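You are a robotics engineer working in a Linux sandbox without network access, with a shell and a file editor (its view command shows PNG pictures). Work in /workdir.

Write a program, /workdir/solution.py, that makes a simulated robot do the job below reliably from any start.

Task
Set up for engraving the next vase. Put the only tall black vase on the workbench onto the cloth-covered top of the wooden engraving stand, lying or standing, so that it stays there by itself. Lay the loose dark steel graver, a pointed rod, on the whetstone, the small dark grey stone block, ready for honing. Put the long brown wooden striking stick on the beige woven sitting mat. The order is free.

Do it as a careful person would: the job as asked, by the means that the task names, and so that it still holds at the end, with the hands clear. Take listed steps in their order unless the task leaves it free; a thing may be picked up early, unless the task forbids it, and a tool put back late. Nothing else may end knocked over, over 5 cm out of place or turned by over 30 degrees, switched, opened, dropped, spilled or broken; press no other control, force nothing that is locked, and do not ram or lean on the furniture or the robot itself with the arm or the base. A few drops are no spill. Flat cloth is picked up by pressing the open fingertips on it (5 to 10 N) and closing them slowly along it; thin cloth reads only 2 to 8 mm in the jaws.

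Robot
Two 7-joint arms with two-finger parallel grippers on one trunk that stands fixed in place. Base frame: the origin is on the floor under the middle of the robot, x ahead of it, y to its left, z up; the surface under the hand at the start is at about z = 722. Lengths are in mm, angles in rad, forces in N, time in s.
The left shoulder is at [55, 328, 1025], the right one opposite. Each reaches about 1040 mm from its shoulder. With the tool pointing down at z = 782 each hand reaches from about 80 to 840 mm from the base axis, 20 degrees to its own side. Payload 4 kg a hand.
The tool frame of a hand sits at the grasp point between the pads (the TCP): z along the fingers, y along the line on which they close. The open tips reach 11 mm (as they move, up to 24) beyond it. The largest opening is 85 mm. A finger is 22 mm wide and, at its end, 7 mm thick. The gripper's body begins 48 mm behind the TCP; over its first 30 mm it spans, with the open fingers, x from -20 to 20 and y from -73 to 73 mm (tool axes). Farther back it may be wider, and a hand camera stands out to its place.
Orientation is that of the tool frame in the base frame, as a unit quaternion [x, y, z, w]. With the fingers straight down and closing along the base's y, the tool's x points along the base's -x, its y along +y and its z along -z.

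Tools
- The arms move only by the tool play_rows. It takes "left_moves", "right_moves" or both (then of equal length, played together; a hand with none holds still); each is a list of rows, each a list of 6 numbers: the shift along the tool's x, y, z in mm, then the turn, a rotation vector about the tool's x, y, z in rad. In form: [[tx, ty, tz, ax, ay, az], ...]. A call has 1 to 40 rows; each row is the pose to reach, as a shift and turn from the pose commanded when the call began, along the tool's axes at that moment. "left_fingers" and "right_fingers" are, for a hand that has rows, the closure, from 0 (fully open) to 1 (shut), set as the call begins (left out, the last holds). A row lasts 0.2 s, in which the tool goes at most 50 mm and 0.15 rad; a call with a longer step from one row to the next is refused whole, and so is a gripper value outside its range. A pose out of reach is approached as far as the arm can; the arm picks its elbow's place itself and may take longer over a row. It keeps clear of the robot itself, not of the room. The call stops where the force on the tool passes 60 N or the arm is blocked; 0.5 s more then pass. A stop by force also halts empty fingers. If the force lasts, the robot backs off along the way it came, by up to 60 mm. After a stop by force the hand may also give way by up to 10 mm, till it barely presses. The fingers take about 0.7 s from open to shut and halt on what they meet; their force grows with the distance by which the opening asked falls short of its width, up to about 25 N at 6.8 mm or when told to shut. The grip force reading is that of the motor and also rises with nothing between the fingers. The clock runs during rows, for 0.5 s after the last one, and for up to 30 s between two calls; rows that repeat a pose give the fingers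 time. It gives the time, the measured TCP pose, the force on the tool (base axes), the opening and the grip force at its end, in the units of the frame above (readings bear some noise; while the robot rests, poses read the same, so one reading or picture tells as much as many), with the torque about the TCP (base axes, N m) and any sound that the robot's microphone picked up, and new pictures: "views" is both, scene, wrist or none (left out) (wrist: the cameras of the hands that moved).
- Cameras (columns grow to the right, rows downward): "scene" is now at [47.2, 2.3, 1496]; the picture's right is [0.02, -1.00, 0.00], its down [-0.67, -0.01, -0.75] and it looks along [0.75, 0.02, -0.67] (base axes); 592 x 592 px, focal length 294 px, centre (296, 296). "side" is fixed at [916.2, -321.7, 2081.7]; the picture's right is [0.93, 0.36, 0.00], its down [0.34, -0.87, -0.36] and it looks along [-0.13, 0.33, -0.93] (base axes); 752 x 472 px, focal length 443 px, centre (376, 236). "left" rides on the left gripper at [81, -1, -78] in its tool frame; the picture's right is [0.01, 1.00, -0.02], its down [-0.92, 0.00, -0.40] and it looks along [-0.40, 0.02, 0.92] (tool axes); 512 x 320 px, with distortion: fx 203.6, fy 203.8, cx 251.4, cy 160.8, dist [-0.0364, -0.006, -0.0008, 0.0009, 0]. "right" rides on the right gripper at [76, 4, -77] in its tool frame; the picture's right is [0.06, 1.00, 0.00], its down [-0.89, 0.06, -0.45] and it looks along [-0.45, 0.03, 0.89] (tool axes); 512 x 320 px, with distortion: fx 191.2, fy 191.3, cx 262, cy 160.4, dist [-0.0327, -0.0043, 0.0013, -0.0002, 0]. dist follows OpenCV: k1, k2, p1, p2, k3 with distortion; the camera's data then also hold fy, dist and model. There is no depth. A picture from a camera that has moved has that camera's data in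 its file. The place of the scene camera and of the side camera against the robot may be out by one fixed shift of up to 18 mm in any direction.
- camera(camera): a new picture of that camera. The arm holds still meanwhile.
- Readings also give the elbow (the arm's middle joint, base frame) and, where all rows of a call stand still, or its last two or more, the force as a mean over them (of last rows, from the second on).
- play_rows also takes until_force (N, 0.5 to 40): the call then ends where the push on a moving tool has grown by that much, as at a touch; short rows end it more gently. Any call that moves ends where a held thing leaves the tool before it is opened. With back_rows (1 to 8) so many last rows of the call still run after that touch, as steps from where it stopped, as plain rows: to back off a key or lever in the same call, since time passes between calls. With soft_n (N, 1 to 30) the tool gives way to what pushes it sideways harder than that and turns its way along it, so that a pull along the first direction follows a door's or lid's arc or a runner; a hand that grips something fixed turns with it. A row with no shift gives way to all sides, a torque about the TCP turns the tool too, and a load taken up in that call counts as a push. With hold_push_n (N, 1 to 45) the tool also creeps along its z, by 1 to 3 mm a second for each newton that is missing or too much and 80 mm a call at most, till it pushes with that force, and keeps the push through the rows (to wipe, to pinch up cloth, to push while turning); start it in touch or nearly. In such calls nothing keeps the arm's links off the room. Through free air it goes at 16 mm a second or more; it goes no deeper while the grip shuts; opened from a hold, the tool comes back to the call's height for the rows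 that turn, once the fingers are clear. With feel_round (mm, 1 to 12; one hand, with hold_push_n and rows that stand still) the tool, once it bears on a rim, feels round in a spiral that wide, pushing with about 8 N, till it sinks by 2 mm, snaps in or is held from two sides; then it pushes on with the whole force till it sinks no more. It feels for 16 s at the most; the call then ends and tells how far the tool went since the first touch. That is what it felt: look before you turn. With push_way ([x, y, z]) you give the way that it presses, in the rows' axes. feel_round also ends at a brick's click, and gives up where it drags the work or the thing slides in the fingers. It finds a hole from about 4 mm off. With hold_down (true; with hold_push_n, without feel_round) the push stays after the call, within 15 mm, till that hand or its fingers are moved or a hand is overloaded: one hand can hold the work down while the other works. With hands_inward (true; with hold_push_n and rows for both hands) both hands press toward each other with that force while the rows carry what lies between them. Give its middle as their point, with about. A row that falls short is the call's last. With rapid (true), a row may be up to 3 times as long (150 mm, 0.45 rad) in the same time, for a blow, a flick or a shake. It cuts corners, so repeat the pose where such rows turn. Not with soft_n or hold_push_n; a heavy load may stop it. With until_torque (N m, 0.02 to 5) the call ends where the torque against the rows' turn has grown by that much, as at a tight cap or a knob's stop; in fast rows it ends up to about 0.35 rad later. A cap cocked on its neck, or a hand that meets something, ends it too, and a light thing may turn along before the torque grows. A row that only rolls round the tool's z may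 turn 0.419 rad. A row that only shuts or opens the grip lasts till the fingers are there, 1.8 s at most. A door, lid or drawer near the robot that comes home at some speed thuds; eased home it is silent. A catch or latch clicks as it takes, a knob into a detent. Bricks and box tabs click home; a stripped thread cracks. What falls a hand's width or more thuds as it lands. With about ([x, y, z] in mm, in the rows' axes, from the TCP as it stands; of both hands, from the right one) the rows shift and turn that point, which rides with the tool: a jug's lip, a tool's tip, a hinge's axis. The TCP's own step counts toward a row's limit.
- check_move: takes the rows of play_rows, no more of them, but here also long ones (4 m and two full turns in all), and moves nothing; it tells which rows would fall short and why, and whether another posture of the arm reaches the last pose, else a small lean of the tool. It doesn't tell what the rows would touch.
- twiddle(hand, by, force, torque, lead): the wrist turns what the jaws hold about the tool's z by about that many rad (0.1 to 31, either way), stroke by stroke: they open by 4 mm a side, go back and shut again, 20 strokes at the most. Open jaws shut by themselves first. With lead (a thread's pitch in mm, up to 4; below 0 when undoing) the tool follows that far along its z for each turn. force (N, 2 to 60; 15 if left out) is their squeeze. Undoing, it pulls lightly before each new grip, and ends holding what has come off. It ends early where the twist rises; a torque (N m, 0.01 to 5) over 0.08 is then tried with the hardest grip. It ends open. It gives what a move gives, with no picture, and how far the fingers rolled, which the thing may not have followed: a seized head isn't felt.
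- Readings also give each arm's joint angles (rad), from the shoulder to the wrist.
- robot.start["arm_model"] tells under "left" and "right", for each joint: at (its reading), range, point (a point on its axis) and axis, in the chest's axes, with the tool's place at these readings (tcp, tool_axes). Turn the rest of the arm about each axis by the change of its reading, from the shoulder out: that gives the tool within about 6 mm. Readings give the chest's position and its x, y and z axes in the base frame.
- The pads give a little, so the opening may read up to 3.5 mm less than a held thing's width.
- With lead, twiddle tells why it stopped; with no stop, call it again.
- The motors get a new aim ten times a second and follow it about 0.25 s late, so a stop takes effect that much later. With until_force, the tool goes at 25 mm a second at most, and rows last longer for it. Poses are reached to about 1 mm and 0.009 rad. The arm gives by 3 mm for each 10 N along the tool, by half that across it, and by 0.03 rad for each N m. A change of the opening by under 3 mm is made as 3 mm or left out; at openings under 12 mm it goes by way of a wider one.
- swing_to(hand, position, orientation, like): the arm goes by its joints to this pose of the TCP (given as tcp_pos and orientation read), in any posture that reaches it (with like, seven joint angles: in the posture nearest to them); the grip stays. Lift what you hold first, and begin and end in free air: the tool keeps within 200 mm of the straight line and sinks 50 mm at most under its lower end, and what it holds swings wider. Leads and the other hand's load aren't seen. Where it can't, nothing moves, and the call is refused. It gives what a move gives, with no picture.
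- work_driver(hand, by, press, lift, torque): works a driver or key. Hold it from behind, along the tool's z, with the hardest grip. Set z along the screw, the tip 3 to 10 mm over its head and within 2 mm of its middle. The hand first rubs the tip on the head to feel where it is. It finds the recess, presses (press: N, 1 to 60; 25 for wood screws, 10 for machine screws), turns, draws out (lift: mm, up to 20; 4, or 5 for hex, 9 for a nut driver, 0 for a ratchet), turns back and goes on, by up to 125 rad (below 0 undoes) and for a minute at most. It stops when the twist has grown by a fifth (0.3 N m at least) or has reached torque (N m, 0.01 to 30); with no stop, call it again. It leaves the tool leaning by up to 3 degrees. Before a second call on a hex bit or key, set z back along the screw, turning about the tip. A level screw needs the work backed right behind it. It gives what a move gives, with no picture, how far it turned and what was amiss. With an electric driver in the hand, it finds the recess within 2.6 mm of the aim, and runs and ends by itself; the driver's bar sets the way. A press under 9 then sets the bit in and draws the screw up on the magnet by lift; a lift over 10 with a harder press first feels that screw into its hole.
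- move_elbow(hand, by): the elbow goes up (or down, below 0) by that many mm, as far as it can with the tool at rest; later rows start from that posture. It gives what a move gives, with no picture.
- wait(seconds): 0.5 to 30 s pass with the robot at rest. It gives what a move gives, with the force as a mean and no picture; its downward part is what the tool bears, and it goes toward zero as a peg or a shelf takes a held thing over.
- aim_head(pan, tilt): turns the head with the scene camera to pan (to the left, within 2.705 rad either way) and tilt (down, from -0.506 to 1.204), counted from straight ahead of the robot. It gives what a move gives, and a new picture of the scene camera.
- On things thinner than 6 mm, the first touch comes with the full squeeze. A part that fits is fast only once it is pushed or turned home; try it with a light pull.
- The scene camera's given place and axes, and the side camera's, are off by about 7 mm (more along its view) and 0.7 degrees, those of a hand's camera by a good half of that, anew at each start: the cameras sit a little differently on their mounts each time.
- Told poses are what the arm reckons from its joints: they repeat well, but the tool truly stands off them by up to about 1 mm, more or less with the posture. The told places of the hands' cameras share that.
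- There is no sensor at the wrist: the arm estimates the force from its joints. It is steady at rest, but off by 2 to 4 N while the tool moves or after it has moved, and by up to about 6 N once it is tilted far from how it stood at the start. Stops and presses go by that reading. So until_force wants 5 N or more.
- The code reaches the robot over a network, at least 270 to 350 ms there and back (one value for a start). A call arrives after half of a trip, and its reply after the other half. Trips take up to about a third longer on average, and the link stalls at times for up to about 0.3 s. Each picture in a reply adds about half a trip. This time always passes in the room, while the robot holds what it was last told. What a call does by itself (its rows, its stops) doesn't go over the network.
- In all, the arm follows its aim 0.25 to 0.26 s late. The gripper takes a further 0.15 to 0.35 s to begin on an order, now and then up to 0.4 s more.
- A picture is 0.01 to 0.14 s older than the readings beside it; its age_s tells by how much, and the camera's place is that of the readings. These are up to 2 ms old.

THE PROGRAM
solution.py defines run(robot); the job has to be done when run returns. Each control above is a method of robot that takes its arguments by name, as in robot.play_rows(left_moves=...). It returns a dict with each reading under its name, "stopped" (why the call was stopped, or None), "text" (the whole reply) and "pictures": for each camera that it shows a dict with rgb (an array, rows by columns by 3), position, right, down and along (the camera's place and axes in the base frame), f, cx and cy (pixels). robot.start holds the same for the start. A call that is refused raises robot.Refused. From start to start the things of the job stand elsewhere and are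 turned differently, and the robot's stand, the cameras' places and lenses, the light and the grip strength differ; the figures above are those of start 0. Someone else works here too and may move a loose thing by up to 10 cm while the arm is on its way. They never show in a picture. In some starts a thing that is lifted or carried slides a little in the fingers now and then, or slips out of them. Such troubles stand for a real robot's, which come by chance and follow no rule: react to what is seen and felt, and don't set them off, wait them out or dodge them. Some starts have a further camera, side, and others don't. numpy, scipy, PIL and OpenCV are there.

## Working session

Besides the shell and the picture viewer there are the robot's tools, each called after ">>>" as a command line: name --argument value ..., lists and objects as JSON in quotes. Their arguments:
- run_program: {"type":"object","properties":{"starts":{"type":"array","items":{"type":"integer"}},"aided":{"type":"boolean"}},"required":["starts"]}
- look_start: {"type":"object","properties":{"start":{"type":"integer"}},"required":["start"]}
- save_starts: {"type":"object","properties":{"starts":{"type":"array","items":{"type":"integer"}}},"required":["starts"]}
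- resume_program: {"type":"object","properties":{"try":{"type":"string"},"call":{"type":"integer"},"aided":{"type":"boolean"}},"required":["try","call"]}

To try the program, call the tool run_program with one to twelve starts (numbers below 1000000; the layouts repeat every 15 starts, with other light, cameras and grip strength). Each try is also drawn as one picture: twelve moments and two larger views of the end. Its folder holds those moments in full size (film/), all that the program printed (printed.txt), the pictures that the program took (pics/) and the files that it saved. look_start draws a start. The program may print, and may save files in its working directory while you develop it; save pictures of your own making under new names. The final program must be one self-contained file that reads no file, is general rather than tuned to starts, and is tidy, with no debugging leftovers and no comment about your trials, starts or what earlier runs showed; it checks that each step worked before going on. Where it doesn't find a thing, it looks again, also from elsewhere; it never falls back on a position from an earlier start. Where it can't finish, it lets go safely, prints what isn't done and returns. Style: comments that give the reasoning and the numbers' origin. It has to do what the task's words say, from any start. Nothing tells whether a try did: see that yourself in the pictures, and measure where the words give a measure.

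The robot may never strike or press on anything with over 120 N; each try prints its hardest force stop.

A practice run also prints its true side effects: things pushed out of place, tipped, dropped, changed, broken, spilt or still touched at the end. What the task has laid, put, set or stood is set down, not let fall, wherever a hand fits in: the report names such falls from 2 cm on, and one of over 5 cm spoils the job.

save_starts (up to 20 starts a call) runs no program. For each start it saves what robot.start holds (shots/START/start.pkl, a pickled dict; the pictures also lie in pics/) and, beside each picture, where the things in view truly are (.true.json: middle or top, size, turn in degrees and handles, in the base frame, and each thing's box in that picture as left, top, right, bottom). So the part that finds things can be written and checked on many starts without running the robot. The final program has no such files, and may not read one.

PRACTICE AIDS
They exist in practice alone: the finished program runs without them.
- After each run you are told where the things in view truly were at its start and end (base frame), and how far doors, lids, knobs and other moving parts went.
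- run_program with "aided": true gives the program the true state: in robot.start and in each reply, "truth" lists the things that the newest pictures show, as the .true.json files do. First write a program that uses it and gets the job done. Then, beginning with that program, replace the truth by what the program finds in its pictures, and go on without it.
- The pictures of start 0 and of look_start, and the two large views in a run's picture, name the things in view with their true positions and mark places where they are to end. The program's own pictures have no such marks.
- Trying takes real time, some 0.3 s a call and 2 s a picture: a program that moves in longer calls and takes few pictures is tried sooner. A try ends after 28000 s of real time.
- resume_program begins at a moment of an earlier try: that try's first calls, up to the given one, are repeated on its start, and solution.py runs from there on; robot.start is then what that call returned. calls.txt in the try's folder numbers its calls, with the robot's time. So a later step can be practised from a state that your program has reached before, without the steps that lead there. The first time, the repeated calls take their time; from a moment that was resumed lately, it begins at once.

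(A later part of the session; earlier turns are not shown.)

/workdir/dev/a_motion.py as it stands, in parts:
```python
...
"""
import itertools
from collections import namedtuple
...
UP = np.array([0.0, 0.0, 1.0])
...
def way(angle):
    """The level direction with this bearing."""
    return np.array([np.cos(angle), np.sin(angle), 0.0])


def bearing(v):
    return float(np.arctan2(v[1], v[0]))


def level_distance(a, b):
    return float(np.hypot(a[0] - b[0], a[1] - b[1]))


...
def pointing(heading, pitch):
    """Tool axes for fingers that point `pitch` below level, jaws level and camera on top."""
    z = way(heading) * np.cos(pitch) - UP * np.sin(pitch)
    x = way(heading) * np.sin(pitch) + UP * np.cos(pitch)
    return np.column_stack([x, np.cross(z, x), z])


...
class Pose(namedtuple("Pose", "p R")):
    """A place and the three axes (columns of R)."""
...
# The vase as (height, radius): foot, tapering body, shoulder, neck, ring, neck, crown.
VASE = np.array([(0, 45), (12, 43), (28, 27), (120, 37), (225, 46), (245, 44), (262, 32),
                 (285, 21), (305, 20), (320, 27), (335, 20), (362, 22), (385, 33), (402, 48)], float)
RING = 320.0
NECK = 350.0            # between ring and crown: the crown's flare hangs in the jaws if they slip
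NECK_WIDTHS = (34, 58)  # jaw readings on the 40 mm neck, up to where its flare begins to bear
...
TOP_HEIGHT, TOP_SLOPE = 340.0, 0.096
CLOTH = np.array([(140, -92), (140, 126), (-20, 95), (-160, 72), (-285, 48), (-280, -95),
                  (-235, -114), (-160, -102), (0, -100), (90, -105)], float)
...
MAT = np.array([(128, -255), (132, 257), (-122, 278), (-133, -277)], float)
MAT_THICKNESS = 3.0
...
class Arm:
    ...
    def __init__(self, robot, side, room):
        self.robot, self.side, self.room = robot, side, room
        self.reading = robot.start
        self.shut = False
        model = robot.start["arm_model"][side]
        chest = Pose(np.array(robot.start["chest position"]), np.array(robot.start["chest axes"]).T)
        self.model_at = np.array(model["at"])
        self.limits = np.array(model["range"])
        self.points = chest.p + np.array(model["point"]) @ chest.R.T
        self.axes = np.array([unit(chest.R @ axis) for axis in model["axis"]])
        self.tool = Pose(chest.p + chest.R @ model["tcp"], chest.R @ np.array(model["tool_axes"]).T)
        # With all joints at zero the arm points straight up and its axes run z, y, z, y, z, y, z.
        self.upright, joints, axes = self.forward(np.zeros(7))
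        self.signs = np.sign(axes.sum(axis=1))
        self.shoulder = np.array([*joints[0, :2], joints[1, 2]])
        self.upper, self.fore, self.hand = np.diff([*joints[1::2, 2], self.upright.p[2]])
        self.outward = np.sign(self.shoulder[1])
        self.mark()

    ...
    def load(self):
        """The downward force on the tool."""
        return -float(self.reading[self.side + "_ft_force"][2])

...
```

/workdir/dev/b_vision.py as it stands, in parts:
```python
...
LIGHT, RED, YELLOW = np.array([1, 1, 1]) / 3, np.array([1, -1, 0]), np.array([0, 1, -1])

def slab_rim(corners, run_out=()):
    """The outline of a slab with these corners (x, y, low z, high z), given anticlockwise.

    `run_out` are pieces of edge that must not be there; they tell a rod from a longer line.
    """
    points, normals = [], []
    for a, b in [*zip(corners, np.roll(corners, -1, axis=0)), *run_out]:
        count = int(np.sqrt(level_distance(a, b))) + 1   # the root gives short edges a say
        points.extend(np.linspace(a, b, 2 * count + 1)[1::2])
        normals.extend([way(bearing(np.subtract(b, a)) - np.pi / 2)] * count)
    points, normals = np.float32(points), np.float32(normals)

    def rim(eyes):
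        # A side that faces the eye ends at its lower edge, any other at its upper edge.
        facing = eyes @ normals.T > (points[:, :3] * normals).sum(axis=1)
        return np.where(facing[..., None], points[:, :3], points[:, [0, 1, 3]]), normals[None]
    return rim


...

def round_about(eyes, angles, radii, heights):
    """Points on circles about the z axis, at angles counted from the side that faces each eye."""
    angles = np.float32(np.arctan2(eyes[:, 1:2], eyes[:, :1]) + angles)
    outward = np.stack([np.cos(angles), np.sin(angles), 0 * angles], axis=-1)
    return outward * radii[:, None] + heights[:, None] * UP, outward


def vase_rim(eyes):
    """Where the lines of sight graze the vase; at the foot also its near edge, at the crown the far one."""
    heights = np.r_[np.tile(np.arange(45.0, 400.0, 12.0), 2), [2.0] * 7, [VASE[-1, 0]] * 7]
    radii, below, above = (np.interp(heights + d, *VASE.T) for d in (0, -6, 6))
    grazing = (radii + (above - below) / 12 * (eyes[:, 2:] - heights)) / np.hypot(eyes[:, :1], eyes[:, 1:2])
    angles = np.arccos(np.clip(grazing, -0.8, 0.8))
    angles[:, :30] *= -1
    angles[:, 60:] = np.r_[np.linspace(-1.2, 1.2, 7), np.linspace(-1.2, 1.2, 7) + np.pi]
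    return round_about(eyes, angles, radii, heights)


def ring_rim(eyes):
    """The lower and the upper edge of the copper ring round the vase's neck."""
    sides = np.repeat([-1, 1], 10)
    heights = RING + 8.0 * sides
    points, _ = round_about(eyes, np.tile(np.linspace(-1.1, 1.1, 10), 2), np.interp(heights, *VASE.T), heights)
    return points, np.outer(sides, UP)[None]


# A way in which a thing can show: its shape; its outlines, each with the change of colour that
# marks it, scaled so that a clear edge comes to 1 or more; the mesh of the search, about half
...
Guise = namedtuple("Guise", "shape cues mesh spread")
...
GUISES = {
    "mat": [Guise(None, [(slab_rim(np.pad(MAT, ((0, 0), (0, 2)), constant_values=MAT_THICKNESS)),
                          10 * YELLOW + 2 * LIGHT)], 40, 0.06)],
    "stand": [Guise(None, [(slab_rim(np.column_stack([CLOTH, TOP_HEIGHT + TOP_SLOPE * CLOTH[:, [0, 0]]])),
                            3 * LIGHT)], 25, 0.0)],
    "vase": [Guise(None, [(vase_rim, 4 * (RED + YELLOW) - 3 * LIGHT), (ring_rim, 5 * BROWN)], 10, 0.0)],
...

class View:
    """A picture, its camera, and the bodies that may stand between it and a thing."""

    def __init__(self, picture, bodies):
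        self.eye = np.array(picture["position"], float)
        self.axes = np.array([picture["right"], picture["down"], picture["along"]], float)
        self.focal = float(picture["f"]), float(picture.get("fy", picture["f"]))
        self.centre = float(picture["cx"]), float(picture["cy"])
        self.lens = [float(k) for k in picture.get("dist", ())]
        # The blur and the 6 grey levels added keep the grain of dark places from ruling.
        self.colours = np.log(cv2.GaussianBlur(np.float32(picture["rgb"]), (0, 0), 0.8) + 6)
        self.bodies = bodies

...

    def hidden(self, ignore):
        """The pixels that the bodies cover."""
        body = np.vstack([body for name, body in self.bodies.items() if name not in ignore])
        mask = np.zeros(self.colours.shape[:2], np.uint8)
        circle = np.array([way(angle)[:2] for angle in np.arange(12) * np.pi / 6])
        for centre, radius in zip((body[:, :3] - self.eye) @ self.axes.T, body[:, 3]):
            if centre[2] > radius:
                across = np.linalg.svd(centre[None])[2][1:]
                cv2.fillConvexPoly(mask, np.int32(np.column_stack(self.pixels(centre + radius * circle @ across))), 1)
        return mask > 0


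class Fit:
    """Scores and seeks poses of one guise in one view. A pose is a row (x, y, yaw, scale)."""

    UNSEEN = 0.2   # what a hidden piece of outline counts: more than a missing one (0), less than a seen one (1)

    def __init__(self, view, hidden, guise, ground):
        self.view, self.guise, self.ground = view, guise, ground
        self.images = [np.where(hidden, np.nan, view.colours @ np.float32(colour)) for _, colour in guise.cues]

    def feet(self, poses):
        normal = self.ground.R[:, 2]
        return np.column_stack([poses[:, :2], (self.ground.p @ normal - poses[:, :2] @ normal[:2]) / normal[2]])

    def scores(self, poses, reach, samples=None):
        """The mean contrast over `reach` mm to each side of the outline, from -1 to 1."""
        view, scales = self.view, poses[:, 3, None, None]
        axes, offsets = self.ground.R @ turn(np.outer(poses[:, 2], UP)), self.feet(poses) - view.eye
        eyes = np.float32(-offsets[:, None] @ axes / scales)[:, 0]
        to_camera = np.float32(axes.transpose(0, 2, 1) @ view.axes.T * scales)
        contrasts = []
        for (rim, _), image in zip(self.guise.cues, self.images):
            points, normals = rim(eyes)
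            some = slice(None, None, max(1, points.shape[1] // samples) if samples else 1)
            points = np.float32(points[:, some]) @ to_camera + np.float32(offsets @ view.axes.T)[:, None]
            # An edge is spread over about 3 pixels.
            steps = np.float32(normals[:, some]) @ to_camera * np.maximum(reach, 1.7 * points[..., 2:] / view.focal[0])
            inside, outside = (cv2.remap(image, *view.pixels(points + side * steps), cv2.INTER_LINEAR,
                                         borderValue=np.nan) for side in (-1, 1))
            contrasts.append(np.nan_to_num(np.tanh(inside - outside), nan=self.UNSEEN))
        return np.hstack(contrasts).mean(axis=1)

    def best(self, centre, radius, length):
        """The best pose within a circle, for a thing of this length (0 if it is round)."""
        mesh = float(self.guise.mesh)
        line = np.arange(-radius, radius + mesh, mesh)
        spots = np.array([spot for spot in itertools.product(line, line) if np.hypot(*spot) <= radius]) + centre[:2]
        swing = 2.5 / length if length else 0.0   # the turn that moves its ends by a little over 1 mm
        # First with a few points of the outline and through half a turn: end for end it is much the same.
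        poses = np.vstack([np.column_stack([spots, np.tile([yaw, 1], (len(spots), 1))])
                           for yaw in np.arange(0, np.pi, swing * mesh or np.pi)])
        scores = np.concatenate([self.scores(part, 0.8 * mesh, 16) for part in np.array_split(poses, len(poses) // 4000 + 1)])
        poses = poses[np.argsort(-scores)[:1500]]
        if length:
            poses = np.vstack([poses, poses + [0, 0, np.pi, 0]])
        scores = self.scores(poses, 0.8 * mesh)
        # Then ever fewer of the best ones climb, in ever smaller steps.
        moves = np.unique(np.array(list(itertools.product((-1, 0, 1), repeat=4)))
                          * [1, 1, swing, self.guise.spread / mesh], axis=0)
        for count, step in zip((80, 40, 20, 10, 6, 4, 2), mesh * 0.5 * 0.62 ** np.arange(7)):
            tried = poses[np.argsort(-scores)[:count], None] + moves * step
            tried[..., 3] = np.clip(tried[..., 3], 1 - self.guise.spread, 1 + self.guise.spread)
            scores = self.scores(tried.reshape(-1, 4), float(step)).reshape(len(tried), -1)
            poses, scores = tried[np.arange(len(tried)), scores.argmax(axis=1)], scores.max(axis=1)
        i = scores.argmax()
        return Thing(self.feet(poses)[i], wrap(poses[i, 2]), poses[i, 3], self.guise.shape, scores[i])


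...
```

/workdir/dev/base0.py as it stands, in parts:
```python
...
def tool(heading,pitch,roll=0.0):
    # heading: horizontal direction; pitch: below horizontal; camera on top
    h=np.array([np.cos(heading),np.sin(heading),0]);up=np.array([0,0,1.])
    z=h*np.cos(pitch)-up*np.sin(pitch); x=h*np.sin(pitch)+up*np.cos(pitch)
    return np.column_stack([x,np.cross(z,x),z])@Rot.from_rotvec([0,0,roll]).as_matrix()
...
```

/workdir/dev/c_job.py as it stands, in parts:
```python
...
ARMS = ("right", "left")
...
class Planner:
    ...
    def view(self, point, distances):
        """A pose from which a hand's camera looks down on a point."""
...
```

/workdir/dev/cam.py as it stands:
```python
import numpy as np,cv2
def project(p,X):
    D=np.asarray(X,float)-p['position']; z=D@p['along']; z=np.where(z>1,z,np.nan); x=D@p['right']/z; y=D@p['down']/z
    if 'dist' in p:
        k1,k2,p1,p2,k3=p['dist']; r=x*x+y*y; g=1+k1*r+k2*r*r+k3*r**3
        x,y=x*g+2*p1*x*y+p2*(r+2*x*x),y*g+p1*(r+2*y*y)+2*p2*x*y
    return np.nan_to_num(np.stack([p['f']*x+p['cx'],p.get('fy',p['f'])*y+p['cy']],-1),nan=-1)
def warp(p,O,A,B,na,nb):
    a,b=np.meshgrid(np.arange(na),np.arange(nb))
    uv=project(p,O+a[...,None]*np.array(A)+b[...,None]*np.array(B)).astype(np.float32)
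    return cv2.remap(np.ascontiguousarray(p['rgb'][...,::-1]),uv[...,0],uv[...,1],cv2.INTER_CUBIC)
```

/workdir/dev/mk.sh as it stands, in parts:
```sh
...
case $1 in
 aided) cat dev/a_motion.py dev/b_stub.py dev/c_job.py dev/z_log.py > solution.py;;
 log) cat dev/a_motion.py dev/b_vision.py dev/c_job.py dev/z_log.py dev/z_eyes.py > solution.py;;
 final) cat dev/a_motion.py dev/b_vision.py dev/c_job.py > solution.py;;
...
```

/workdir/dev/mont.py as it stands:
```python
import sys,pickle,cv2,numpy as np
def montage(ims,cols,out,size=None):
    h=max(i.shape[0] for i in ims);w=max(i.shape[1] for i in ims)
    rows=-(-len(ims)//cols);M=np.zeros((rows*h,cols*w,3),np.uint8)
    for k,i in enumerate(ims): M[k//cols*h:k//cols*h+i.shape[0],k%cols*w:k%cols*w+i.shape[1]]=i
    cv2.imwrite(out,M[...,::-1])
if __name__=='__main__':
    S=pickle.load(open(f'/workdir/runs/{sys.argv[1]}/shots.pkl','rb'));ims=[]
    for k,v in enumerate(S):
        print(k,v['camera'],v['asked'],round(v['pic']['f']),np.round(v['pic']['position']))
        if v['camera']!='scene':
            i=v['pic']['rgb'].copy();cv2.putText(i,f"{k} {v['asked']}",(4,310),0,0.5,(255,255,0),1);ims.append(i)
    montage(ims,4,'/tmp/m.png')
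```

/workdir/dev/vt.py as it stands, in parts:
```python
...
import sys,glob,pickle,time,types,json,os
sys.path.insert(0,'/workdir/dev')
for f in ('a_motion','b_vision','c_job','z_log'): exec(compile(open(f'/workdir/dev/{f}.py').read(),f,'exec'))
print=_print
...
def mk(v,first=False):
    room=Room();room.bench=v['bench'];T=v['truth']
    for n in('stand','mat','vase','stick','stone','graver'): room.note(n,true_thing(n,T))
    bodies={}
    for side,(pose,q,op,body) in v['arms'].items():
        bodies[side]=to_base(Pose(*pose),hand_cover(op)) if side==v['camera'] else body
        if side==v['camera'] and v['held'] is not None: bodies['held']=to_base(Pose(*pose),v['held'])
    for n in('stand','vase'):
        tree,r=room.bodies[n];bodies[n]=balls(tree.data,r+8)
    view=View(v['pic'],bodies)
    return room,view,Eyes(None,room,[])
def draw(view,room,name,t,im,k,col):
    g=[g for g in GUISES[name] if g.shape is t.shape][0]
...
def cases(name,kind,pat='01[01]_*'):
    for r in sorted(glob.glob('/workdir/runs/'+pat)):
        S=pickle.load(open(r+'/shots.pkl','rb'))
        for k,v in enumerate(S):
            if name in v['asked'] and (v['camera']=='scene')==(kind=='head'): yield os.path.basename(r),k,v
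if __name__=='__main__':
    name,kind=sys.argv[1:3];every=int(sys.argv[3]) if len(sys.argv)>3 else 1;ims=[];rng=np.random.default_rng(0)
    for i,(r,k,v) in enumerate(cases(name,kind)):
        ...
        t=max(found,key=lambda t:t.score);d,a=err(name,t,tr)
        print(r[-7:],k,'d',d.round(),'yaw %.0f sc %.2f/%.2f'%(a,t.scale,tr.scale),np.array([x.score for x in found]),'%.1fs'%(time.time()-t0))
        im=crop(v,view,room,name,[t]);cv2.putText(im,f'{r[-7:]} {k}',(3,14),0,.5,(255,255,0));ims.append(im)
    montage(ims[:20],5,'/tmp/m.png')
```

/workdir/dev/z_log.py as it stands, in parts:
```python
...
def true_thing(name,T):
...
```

View /tmp/m.png

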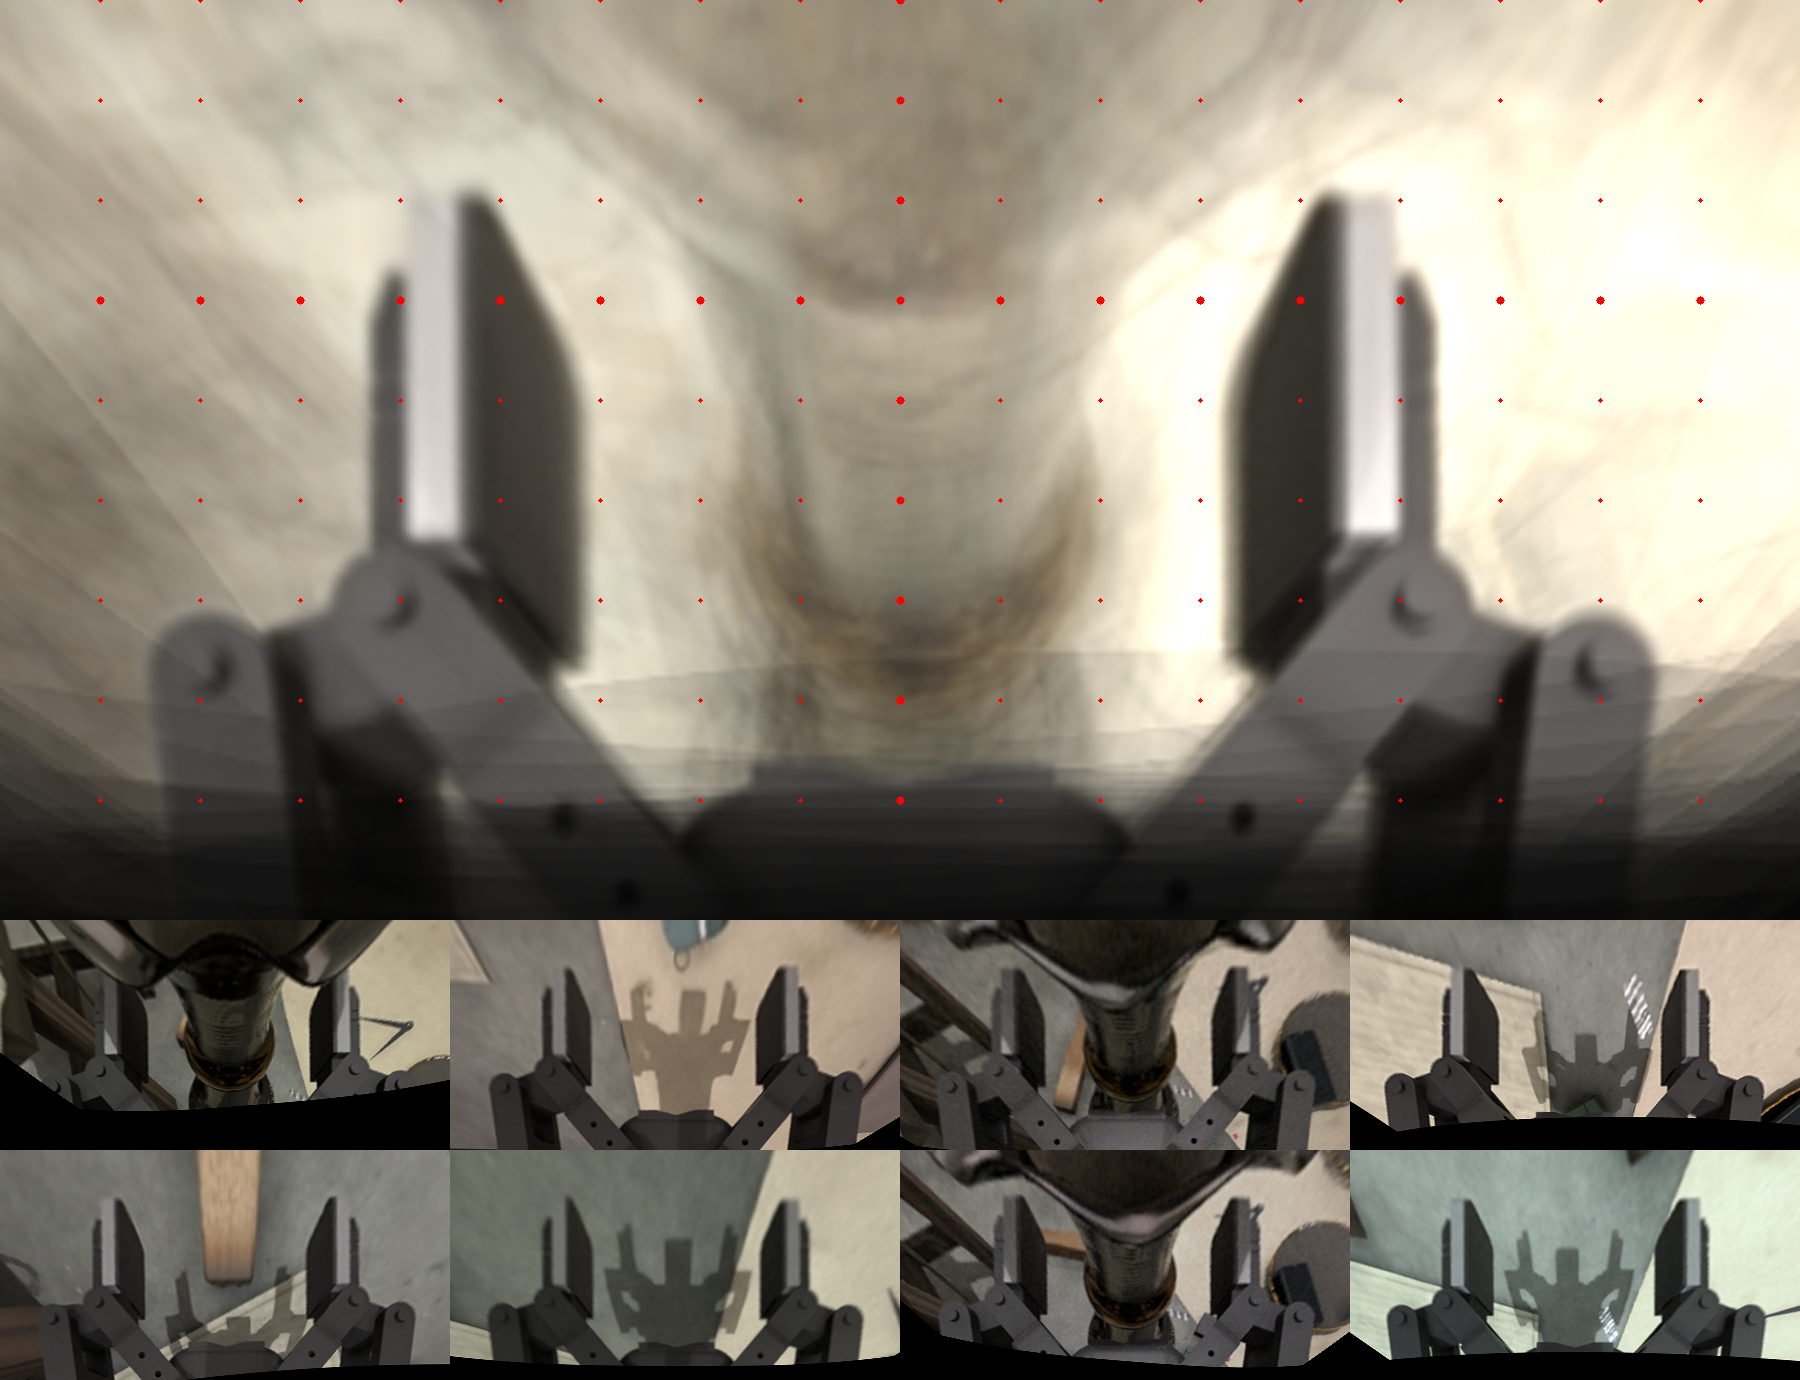

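```bash
cd /workdir && python3 - <<'E'
p='dev/b_vision.py';s=open(p).read()
old=s[s.index("def slab_rim"):s.index("def round_about")]
new='''def outline(*paths):
    """The outline of a slab whose corners (x, y, low z, high z) are passed anticlockwise.

    Like every outline it is a function that gives points and outward normals for many eyes.
    """
    points, normals = [], []
    for path in paths:
        for a, b in zip(path, path[1:]):
            count = int(np.sqrt(np.linalg.norm((b - a)[:3]))) + 1   # the root gives short edges a say
            points.extend(np.linspace(a, b, 2 * count + 1)[1::2])
            normals.extend([way(bearing(b - a) - np.pi / 2)] * count)
    points, normals = np.float32(points), np.float32(normals)

    def rim(eyes):
        # A side that faces the eye ends at its lower edge, any other at its upper edge.
        facing = eyes @ normals.T > (points[:, :3] * normals).sum(axis=1)
        return np.where(facing[..., None], points[:, :3], points[:, [0, 1, 3]]), normals[None]
    return rim


def mirrored(path):
    return path[::-1] * [1, -1, 1, 1]


def sheet_rim(corners, heights):
    path = np.column_stack([corners, heights, heights])
    return outline(np.vstack([path, path[0]]))


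def rod_rim(shape, rounded=0.0, run_out=0.0):
    """Over `run_out` beyond each end the sides count against it: that tells a rod from a longer line."""
    side = np.column_stack([shape[:, 0], -shape[:, 1], np.outer(shape[:, 2], [rounded, 1 - rounded])])
    beyond = [np.array([(x + run_out, *side[0, 1:]), (x, *side[0, 1:])])
              for x in (side[0, 0] - 8 - run_out, side[-1, 0] + 8) if run_out]
    return outline(np.vstack([side, mirrored(side), side[0]]), *beyond, *map(mirrored, beyond))


def jaws_rim():
    """The dark pads and the backs of the fully open fingers; x along the fingers, z toward the camera."""
    pad = np.array([(-26, 42.5, -11, -11), (8, 42.5, -11, -11), (9, 43.5, 11, 11), (-26, 44, 11, 11)])
    back = np.array([(x, y, 11, 11) for x, y in ((-2, 53.4), (-27, 53.4), (-35, 59), (-34, 72), (-38, 75.3), (-48, 75.3))])
    return outline(pad, back, mirrored(pad), mirrored(back))


'''
s=s.replace(old,new)
s=s.replace('''[(slab_rim(np.pad(MAT, ((0, 0), (0, 2)), constant_values=MAT_THICKNESS)),
                          10 * YELLOW''','''[(sheet_rim(MAT, [MAT_THICKNESS] * 4), 10 * YELLOW''')
s=s.replace('''[(slab_rim(np.column_stack([CLOTH, TOP_HEIGHT + TOP_SLOPE * CLOTH[:, [0, 0]]])),
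                            3 * LIGHT''','''[(sheet_rim(CLOTH, TOP_HEIGHT + TOP_SLOPE * CLOTH[:, 0]), 3 * LIGHT''')
s=s.replace("\n\nclass View:",'JAWS = Guise(None, [(jaws_rim(), -3 * LIGHT)], 3, 0.15)\n\n\nclass View:')
s=s.replace('''    def hidden(self, ignore):''','''    def misplacement(self, tool):
        """Where this hand camera truly is against its told place, in tool axes, and how sure that is.

        It is told only to about 5 mm, but the open fingers in its picture are where they are.
        """
        axes = pointing(0, 0).T
        own = copy.copy(self)
        own.eye, own.axes = (self.eye - tool.p) @ tool.R @ axes, self.axes @ tool.R @ axes
        jaws = Fit(own, False, JAWS, Pose(0 * UP, np.eye(3))).best(0 * UP, 18, 0)
        return axes @ (jaws.own(own.eye) - own.eye), jaws.score

    def hidden(self, ignore):''')
s=s.replace('float(picture["cx"]), float(picture["cy"])','float(picture["cx"]) - 0.5, float(picture["cy"]) - 0.5')
open(p,'w').write(s)
p='dev/a_motion.py';s=open(p).read();s=s.replace("import itertools","import copy\nimport itertools");open(p,'w').write(s)
p='dev/vt.py';s=open(p).read()
s=s.replace("    view=View(v['pic'],bodies)\n","    view=View(v['pic'],bodies)\n    if 'cal' in v: view.eye=view.eye+v['arms'][v['camera']][0][1]@v['cal']\n")
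s=s.replace("""        for k,v in enumerate(S):
""","""        if not os.path.exists(r+'/cal.pkl'):
            cal={};best={}
            for k,v in enumerate(S):
                c=v['camera']
                if c=='scene': continue
                if v['arms'][c][2]>84:
                    d,sc=View(v['pic'],{}).misplacement(Pose(*v['arms'][c][0]));cal['all',k]=(c,d,sc)
                    if sc>best.get(c,(0,0))[1]: best[c]=(d,sc)
                if c in best: cal[k]=best[c][0]
            pickle.dump(cal,open(r+'/cal.pkl','wb'))
        cal=pickle.load(open(r+'/cal.pkl','rb'))
        for k,v in enumerate(S):
            if k in cal: v['cal']=cal[k]
""")
open(p,'w').write(s)
E
cat > dev/v5.py <<'E'
import sys;sys.path.insert(0,'/workdir/dev')
from vt import *
from cam import warp
def cp(v):
    p=dict(v['pic']);p['cx']-=.5;p['cy']-=.5;p['position']=np.array(p['position'])+v['arms'][v['camera']][0][1]@v['cal'];return p
A={0:[],1:[],2:[],3:[]};last=None
for r,k,v in cases('vase','wrist'):
    t=true_thing('vase',v['truth']);p=cp(v);P=Pose(*v['arms'][v['camera']][0]);n=int(round(level_distance(P.p,t.p)/40))
    if n>3: continue
    a=way(bearing(t.p-p['position'])-np.pi/2)
    A[n].append(np.log(6.+warp(p,t.p-a*70+UP*440,a*.35,-UP*.35,400,1400)[...,::-1]))
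ims=[]
for n in (3,2,1,0):
    m=np.clip((np.exp(np.mean(A[n],0))-6)*1.8,0,255).astype(np.uint8)
    for h in range(0,441,20):
        cv2.putText(m,str(h),(0,int((440-h)/.35)),0,.4,(255,255,0))
        for y in range(-60,61,10): cv2.circle(m,(int(200+y/.35),int((440-h)/.35)),1,(255,0,0),-1)
    eye=np.array([83+40*n,0,430.])
    for rim in (vase_rim,ring_rim):
        for q in rim(eye[None])[0][0]:
            q=eye+(q-eye)*eye[0]/(eye[0]-q[0]);cv2.circle(m,(int(200+q[1]/.35),int((440-q[2])/.35)),2,(0,255,0),-1)
    ims.append(m)
montage(ims,4,'/tmp/m.png')
D=[];bad=[]
for f in sorted(glob.glob('/workdir/runs/01[01]_*/cal.pkl')):
    c=pickle.load(open(f,'rb'))
    for side in ARMS:
        x=[v for k,v in c.items() if isinstance(k,tuple) and v[0]==side]
        if x:
            b=max(x,key=lambda v:v[2]);D.append(b[1]);bad+=[(v[2],np.linalg.norm(v[1]-b[1])) for v in x]
bad=np.array(bad);print(np.mean(D,0),np.std(D,0),np.percentile(bad,[0,5,50,95,100],axis=0).T,bad[bad[:,1]>2.5])
E
timeout 500 python3 dev/v5.py
```

```text
[1.01 1.26 0.23] [2.18 2.81 3.47] [[ 0.38  0.46  0.74  0.96  0.97]
 [ 0.    0.    0.89  5.43 13.66]] [[ 0.49 13.29]
 [ 0.48 13.66]
 [ 0.51  2.58]
 [ 0.45 13.64]
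 [ 0.5   3.77]
 [ 0.5  13.03]
 [ 0.55 11.19]
 [ 0.47  2.56]
 [ 0.42  8.71]
 [ 0.45  6.27]
 [ 0.48  2.74]
 [ 0.47  2.52]
 [ 0.48  2.55]
 [ 0.44  3.89]
 [ 0.46  4.74]
 [ 0.48 12.56]
 [ 0.58  2.69]
 [ 0.53 13.41]
 [ 0.45 11.96]
 [ 0.49  6.33]
 [ 0.51  2.6 ]
 [ 0.54  2.97]
 [ 0.48  2.57]
 [ 0.62  4.47]
 [ 0.38  3.17]
 [ 0.42  3.19]]
```

View /tmp/m.png

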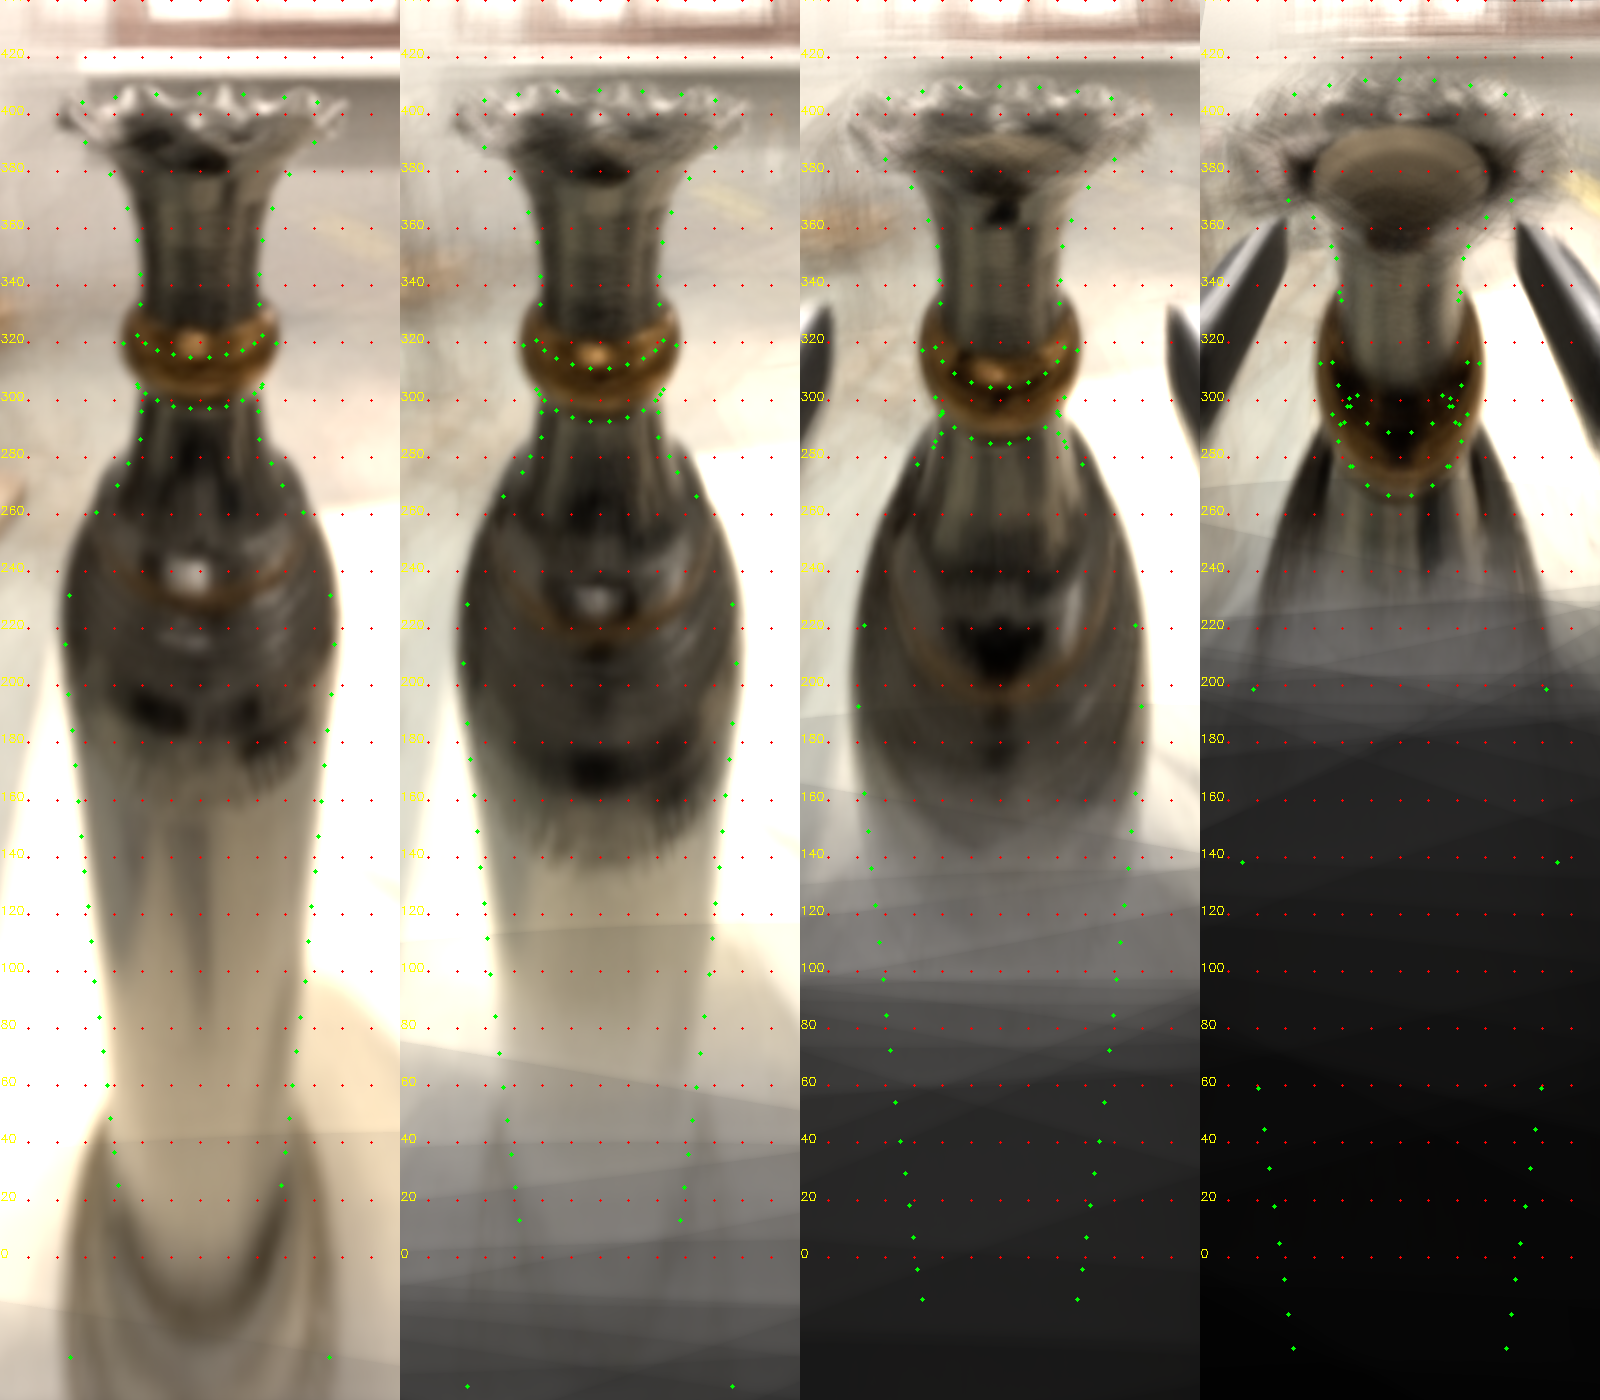

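```bash
cd /workdir && python3 - <<'E'
p='dev/a_motion.py';s=open(p).read()
old=s[s.index("VASE = np.array"):s.index("NECK = 350")]
s=s.replace(old,'''VASE = np.array([(0, 45), (14, 43), (30, 27), (120, 36), (235, 47), (250, 45), (264, 33), (282, 22),
                 (314, 19), (323, 27), (332, 20), (360, 22), (378, 26), (388, 33), (402, 48)], float)
RING = np.array([(318, 25), (331, 21)], float)   # the edges of the copper ring, as they show from above
''')
open(p,'w').write(s)
p='dev/b_vision.py';s=open(p).read()
old=s[s.index("def vase_rim"):s.index("# A way in which")]
s=s.replace(old,'''def vase_rim(eyes):
    """Where the lines of sight graze the vase; at the foot also its near edge, at the crown the far one."""
    side, arc = np.r_[50:220:20, 225:395:7], np.linspace(-1.2, 1.2, 7)
    heights = np.r_[side, side, 0 * arc + 2, 0 * arc + VASE[-1, 0] - 2]
    radii, below, above = (np.interp(heights + d, *VASE.T) for d in (0, -6, 6))
    grazing = (radii + (above - below) / 12 * (eyes[:, 2:] - heights)) / np.hypot(eyes[:, :1], eyes[:, 1:2])
    angles = np.arccos(np.clip(grazing, -0.8, 0.8))
    angles[:, :len(side)] *= -1
    angles[:, 2 * len(side):] = np.r_[arc, arc + np.pi]
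    return round_about(eyes, angles, radii, heights)


def ring_rim(eyes):
    heights, radii = np.repeat(RING, 12, axis=0).T
    points, outward = round_about(eyes, np.tile(np.linspace(-1.3, 1.3, 12), 2), radii, heights)
    return points, (outward - UP) * np.repeat([0.7, -0.7], 12)[:, None]


''')
s=s.replace('''    UNSEEN = 0.2   # what a hidden piece of outline counts: more than a missing one (0), less than a seen one (1)

''','')
s=s.replace('''            contrasts.append(np.nan_to_num(np.tanh(inside - outside), nan=self.UNSEEN))
        return np.hstack(contrasts).mean(axis=1)
''','''            contrasts.append(np.tanh(inside - outside))
        # Hidden points have a fifth of a vote against: a glimpse of some edge is not yet the thing.
        contrasts = np.hstack(contrasts)
        return np.nansum(contrasts, axis=1) / (contrasts.shape[1] - 0.8 * np.isnan(contrasts).sum(axis=1))
''')
s=s.replace('''        poses = poses[np.argsort(-scores)[:1500]]
        if length:
            poses = np.vstack([poses, poses + [0, 0, np.pi, 0]])
''','''        changes = {(0, 0, np.pi * flip, 0.6 * self.guise.spread * size) for flip in (0, length > 0) for size in (-1, 0, 1)}
        poses = np.vstack([poses[np.argsort(-scores)[:800]] + change for change in sorted(changes)])
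''')
open(p,'w').write(s)
p='dev/vt.py';s=open(p).read()
s=s.replace("        print(r[-7:],k,'d'","        ALL.append([*d[:2],a,100*(t.scale/tr.scale-1),t.score,time.time()-t0]);bad=np.hypot(*d[:2])>TOL or abs(a)>6 or t.score<LOW\n        if not bad: continue\n        print(r[-7:],k,'d'")
s=s.replace("ims=[];rng=","ims=[];ALL=[];TOL=float(os.environ.get('TOL',8 if kind=='wrist' else 45));LOW=float(os.environ.get('LOW',.45));rng=")
s=s.replace("    montage(ims[:20],5,'/tmp/m.png')","    print(name,kind,len(ALL),'dx dy yaw scale% score time');print(np.percentile(ALL,[0,10,50,90,100],axis=0))\n    if ims: montage(ims[:20],5,'/tmp/m.png')")
open(p,'w').write(s)
E
rm runs/*/cal.pkl; timeout 500 python3 dev/v5.py | head -12; timeout 500 python3 dev/vt.py vase wrist;  timeout 500 python3 dev/vt.py vase head
```

```text
[1.02 1.26 0.21] [2.21 2.81 3.52] [[ 0.38  0.46  0.74  0.96  0.97]
 [ 0.    0.    0.85  5.33 13.69]] [[ 0.49 13.3 ]
 [ 0.48 13.69]
 [ 0.53  2.62]
 [ 0.45 13.67]
 [ 0.49  3.5 ]
 [ 0.5  13.06]
 [ 0.55 11.39]
 [ 0.47  2.56]
 [ 0.51  2.53]
 [ 0.42  8.71]
 [ 0.45  6.06]
start15 4 d [11.  1. -1.] yaw 0 sc 1.00/1.00 [0.82] 0.0s
start15 9 d [ 8. -0. -3.] yaw 0 sc 1.00/1.00 [0.78] 0.0s
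start15 12 d [ 1. -0. -3.] yaw 0 sc 1.00/1.00 [0.38] 0.0s
start16 7 d [ 2.  3. -2.] yaw 0 sc 1.00/1.00 [0.41] 0.0s
start17 4 d [10. -1. -1.] yaw 0 sc 1.00/1.00 [0.77] 0.0s
start17 5 d [ 8. -2. -1.] yaw 0 sc 1.00/1.00 [0.74] 0.0s
start17 9 d [ 9.  1. -3.] yaw 0 sc 1.00/1.00 [0.79] 0.0s
start18 4 d [11. -3. -2.] yaw 0 sc 1.00/1.00 [0.76] 0.0s
start18 5 d [ 8. -2. -2.] yaw 0 sc 1.00/1.00 [0.71] 0.0s
start18 7 d [ 3.  0. -2.] yaw 0 sc 1.00/1.00 [0.44] 0.0s
start19 7 d [ 2.  1. -2.] yaw 0 sc 1.00/1.00 [0.41] 0.0s
start19 12 d [ 1. -2. -4.] yaw 0 sc 1.00/1.00 [0.44] 0.0s
start20 4 d [ 9. -1. -2.] yaw 0 sc 1.00/1.00 [0.78] 0.0s
start20 5 d [ 9. -2. -2.] yaw 0 sc 1.00/1.00 [0.79] 0.0s
start20 6 d [ 8. -1. -2.] yaw 0 sc 1.00/1.00 [0.77] 0.0s
start20 7 d [ 8. -1. -2.] yaw 0 sc 1.00/1.00 [0.78] 0.0s
start20 10 d [ 9. -1. -2.] yaw 0 sc 1.00/1.00 [0.79] 0.0s
start20 11 d [ 8. -0. -2.] yaw 0 sc 1.00/1.00 [0.77] 0.0s
start20 12 d [ 8. -1. -2.] yaw 0 sc 1.00/1.00 [0.78] 0.0s
start20 13 d [ 9. -2. -2.] yaw 0 sc 1.00/1.00 [0.78] 0.0s
start20 14 d [ 9. -1. -2.] yaw 0 sc 1.00/1.00 [0.78] 0.0s
start20 16 d [ 8. -2. -2.] yaw 0 sc 1.00/1.00 [0.78] 0.0s
start20 19 d [ 4.  1. -2.] yaw 0 sc 1.00/1.00 [0.41] 0.0s
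start21 4 d [12. -2. -2.] yaw 0 sc 1.00/1.00 [0.79] 0.0s
start21 5 d [ 9. -2. -2.] yaw 0 sc 1.00/1.00 [0.78] 0.0s
start21 9 d [ 9.  0. -3.] yaw 0 sc 1.00/1.00 [0.75] 0.0s
start21 12 d [ 2.  1. -3.] yaw 0 sc 1.00/1.00 [0.33] 0.0s
start22 4 d [15.  2. -3.] yaw 0 sc 1.00/1.00 [0.78] 0.0s
start22 5 d [10.  1. -3.] yaw 0 sc 1.00/1.00 [0.75] 0.0s
start22 7 d [ 3.  7. -3.] yaw 0 sc 1.00/1.00 [0.44] 0.0s
start22 12 d [-2. -0. -4.] yaw 0 sc 1.00/1.00 [0.44] 0.0s
start14 4 d [14. -3.  1.] yaw 0 sc 1.00/1.00 [0.82] 0.0s
start14 5 d [11. -2.  1.] yaw 0 sc 1.00/1.00 [0.78] 0.0s
start14 7 d [2. 1. 1.] yaw 0 sc 1.00/1.00 [0.44] 0.0s
start23 4 d [11.  2. -2.] yaw 0 sc 1.00/1.00 [0.81] 0.0s
start23 5 d [ 8.  1. -2.] yaw 0 sc 1.00/1.00 [0.78] 0.0s
start24 4 d [10. -1. -2.] yaw 0 sc 1.00/1.00 [0.82] 0.0s
start24 9 d [10.  6. -3.] yaw 0 sc 1.00/1.00 [0.71] 0.0s
start24 10 d [ 8.  5. -3.] yaw 0 sc 1.00/1.00 [0.62] 0.0s
start24 12 d [ 0.  2. -3.] yaw 0 sc 1.00/1.00 [0.36] 0.0s
start25 9 d [ 8. -1. -2.] yaw 0 sc 1.00/1.00 [0.76] 0.0s
start26 4 d [ 9. -2. -2.] yaw 0 sc 1.00/1.00 [0.76] 0.0s
start26 7 d [ 3.  0. -2.] yaw 0 sc 1.00/1.00 [0.43] 0.0s
start26 9 d [ 8. -6. -3.] yaw 0 sc 1.00/1.00 [0.79] 0.0s
start27 4 d [10. -3. -2.] yaw 0 sc 1.00/1.00 [0.79] 0.0s
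start27 5 d [ 8. -2. -2.] yaw 0 sc 1.00/1.00 [0.76] 0.0s
start27 7 d [ 2.  1. -2.] yaw 0 sc 1.00/1.00 [0.43] 0.0s
start28 7 d [ 3.  2. -2.] yaw 0 sc 1.00/1.00 [0.44] 0.0s
start28 9 d [ 8.  4. -3.] yaw 0 sc 1.00/1.00 [0.77] 0.0s
start28 12 d [ 2.  3. -3.] yaw 0 sc 1.00/1.00 [0.43] 0.0s
start33 4 d [10. -2. -2.] yaw 0 sc 1.00/1.00 [0.76] 0.0s
start35 7 d [ 2.  2. -2.] yaw 0 sc 1.00/1.00 [0.4] 0.0s
start37 7 d [ 3.  2. -2.] yaw 0 sc 1.00/1.00 [0.42] 0.0s
start37 12 d [ 1.  0. -3.] yaw 0 sc 1.00/1.00 [0.43] 0.0s
vase wrist 142 dx dy yaw scale% score time
[[-1.74 -6.07  0.    0.    0.33  0.02]
 [ 1.94 -2.47  0.    0.    0.44  0.02]
 [ 5.23 -0.39  0.    0.    0.72  0.02]
 [ 9.29  2.    0.    0.    0.79  0.02]
 [15.26  6.67  0.    0.    0.83  0.03]]
start15 13 d [89. 35.  8.] yaw 0 sc 1.00/1.00 [0.39 0.82] 0.2s
start20 20 d [56. 13.  6.] yaw 0 sc 1.00/1.00 [0.36 0.81] 0.1s
start23 13 d [35. 31.  3.] yaw 0 sc 1.00/1.00 [0.34 0.8 ] 0.1s
start33 13 d [50. 17.  5.] yaw 0 sc 1.00/1.00 [0.46 0.85] 0.1s
vase head 89 dx dy yaw scale% score time
[[-35.16 -24.98   0.     0.     0.78   0.12]
 [ -4.62 -19.11   0.     0.     0.82   0.12]
 [  9.11  -2.91   0.     0.     0.87   0.13]
 [ 33.18  11.14   0.     0.     0.89   0.15]
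 [ 88.96  34.65   0.     0.     0.91   0.17]]
```

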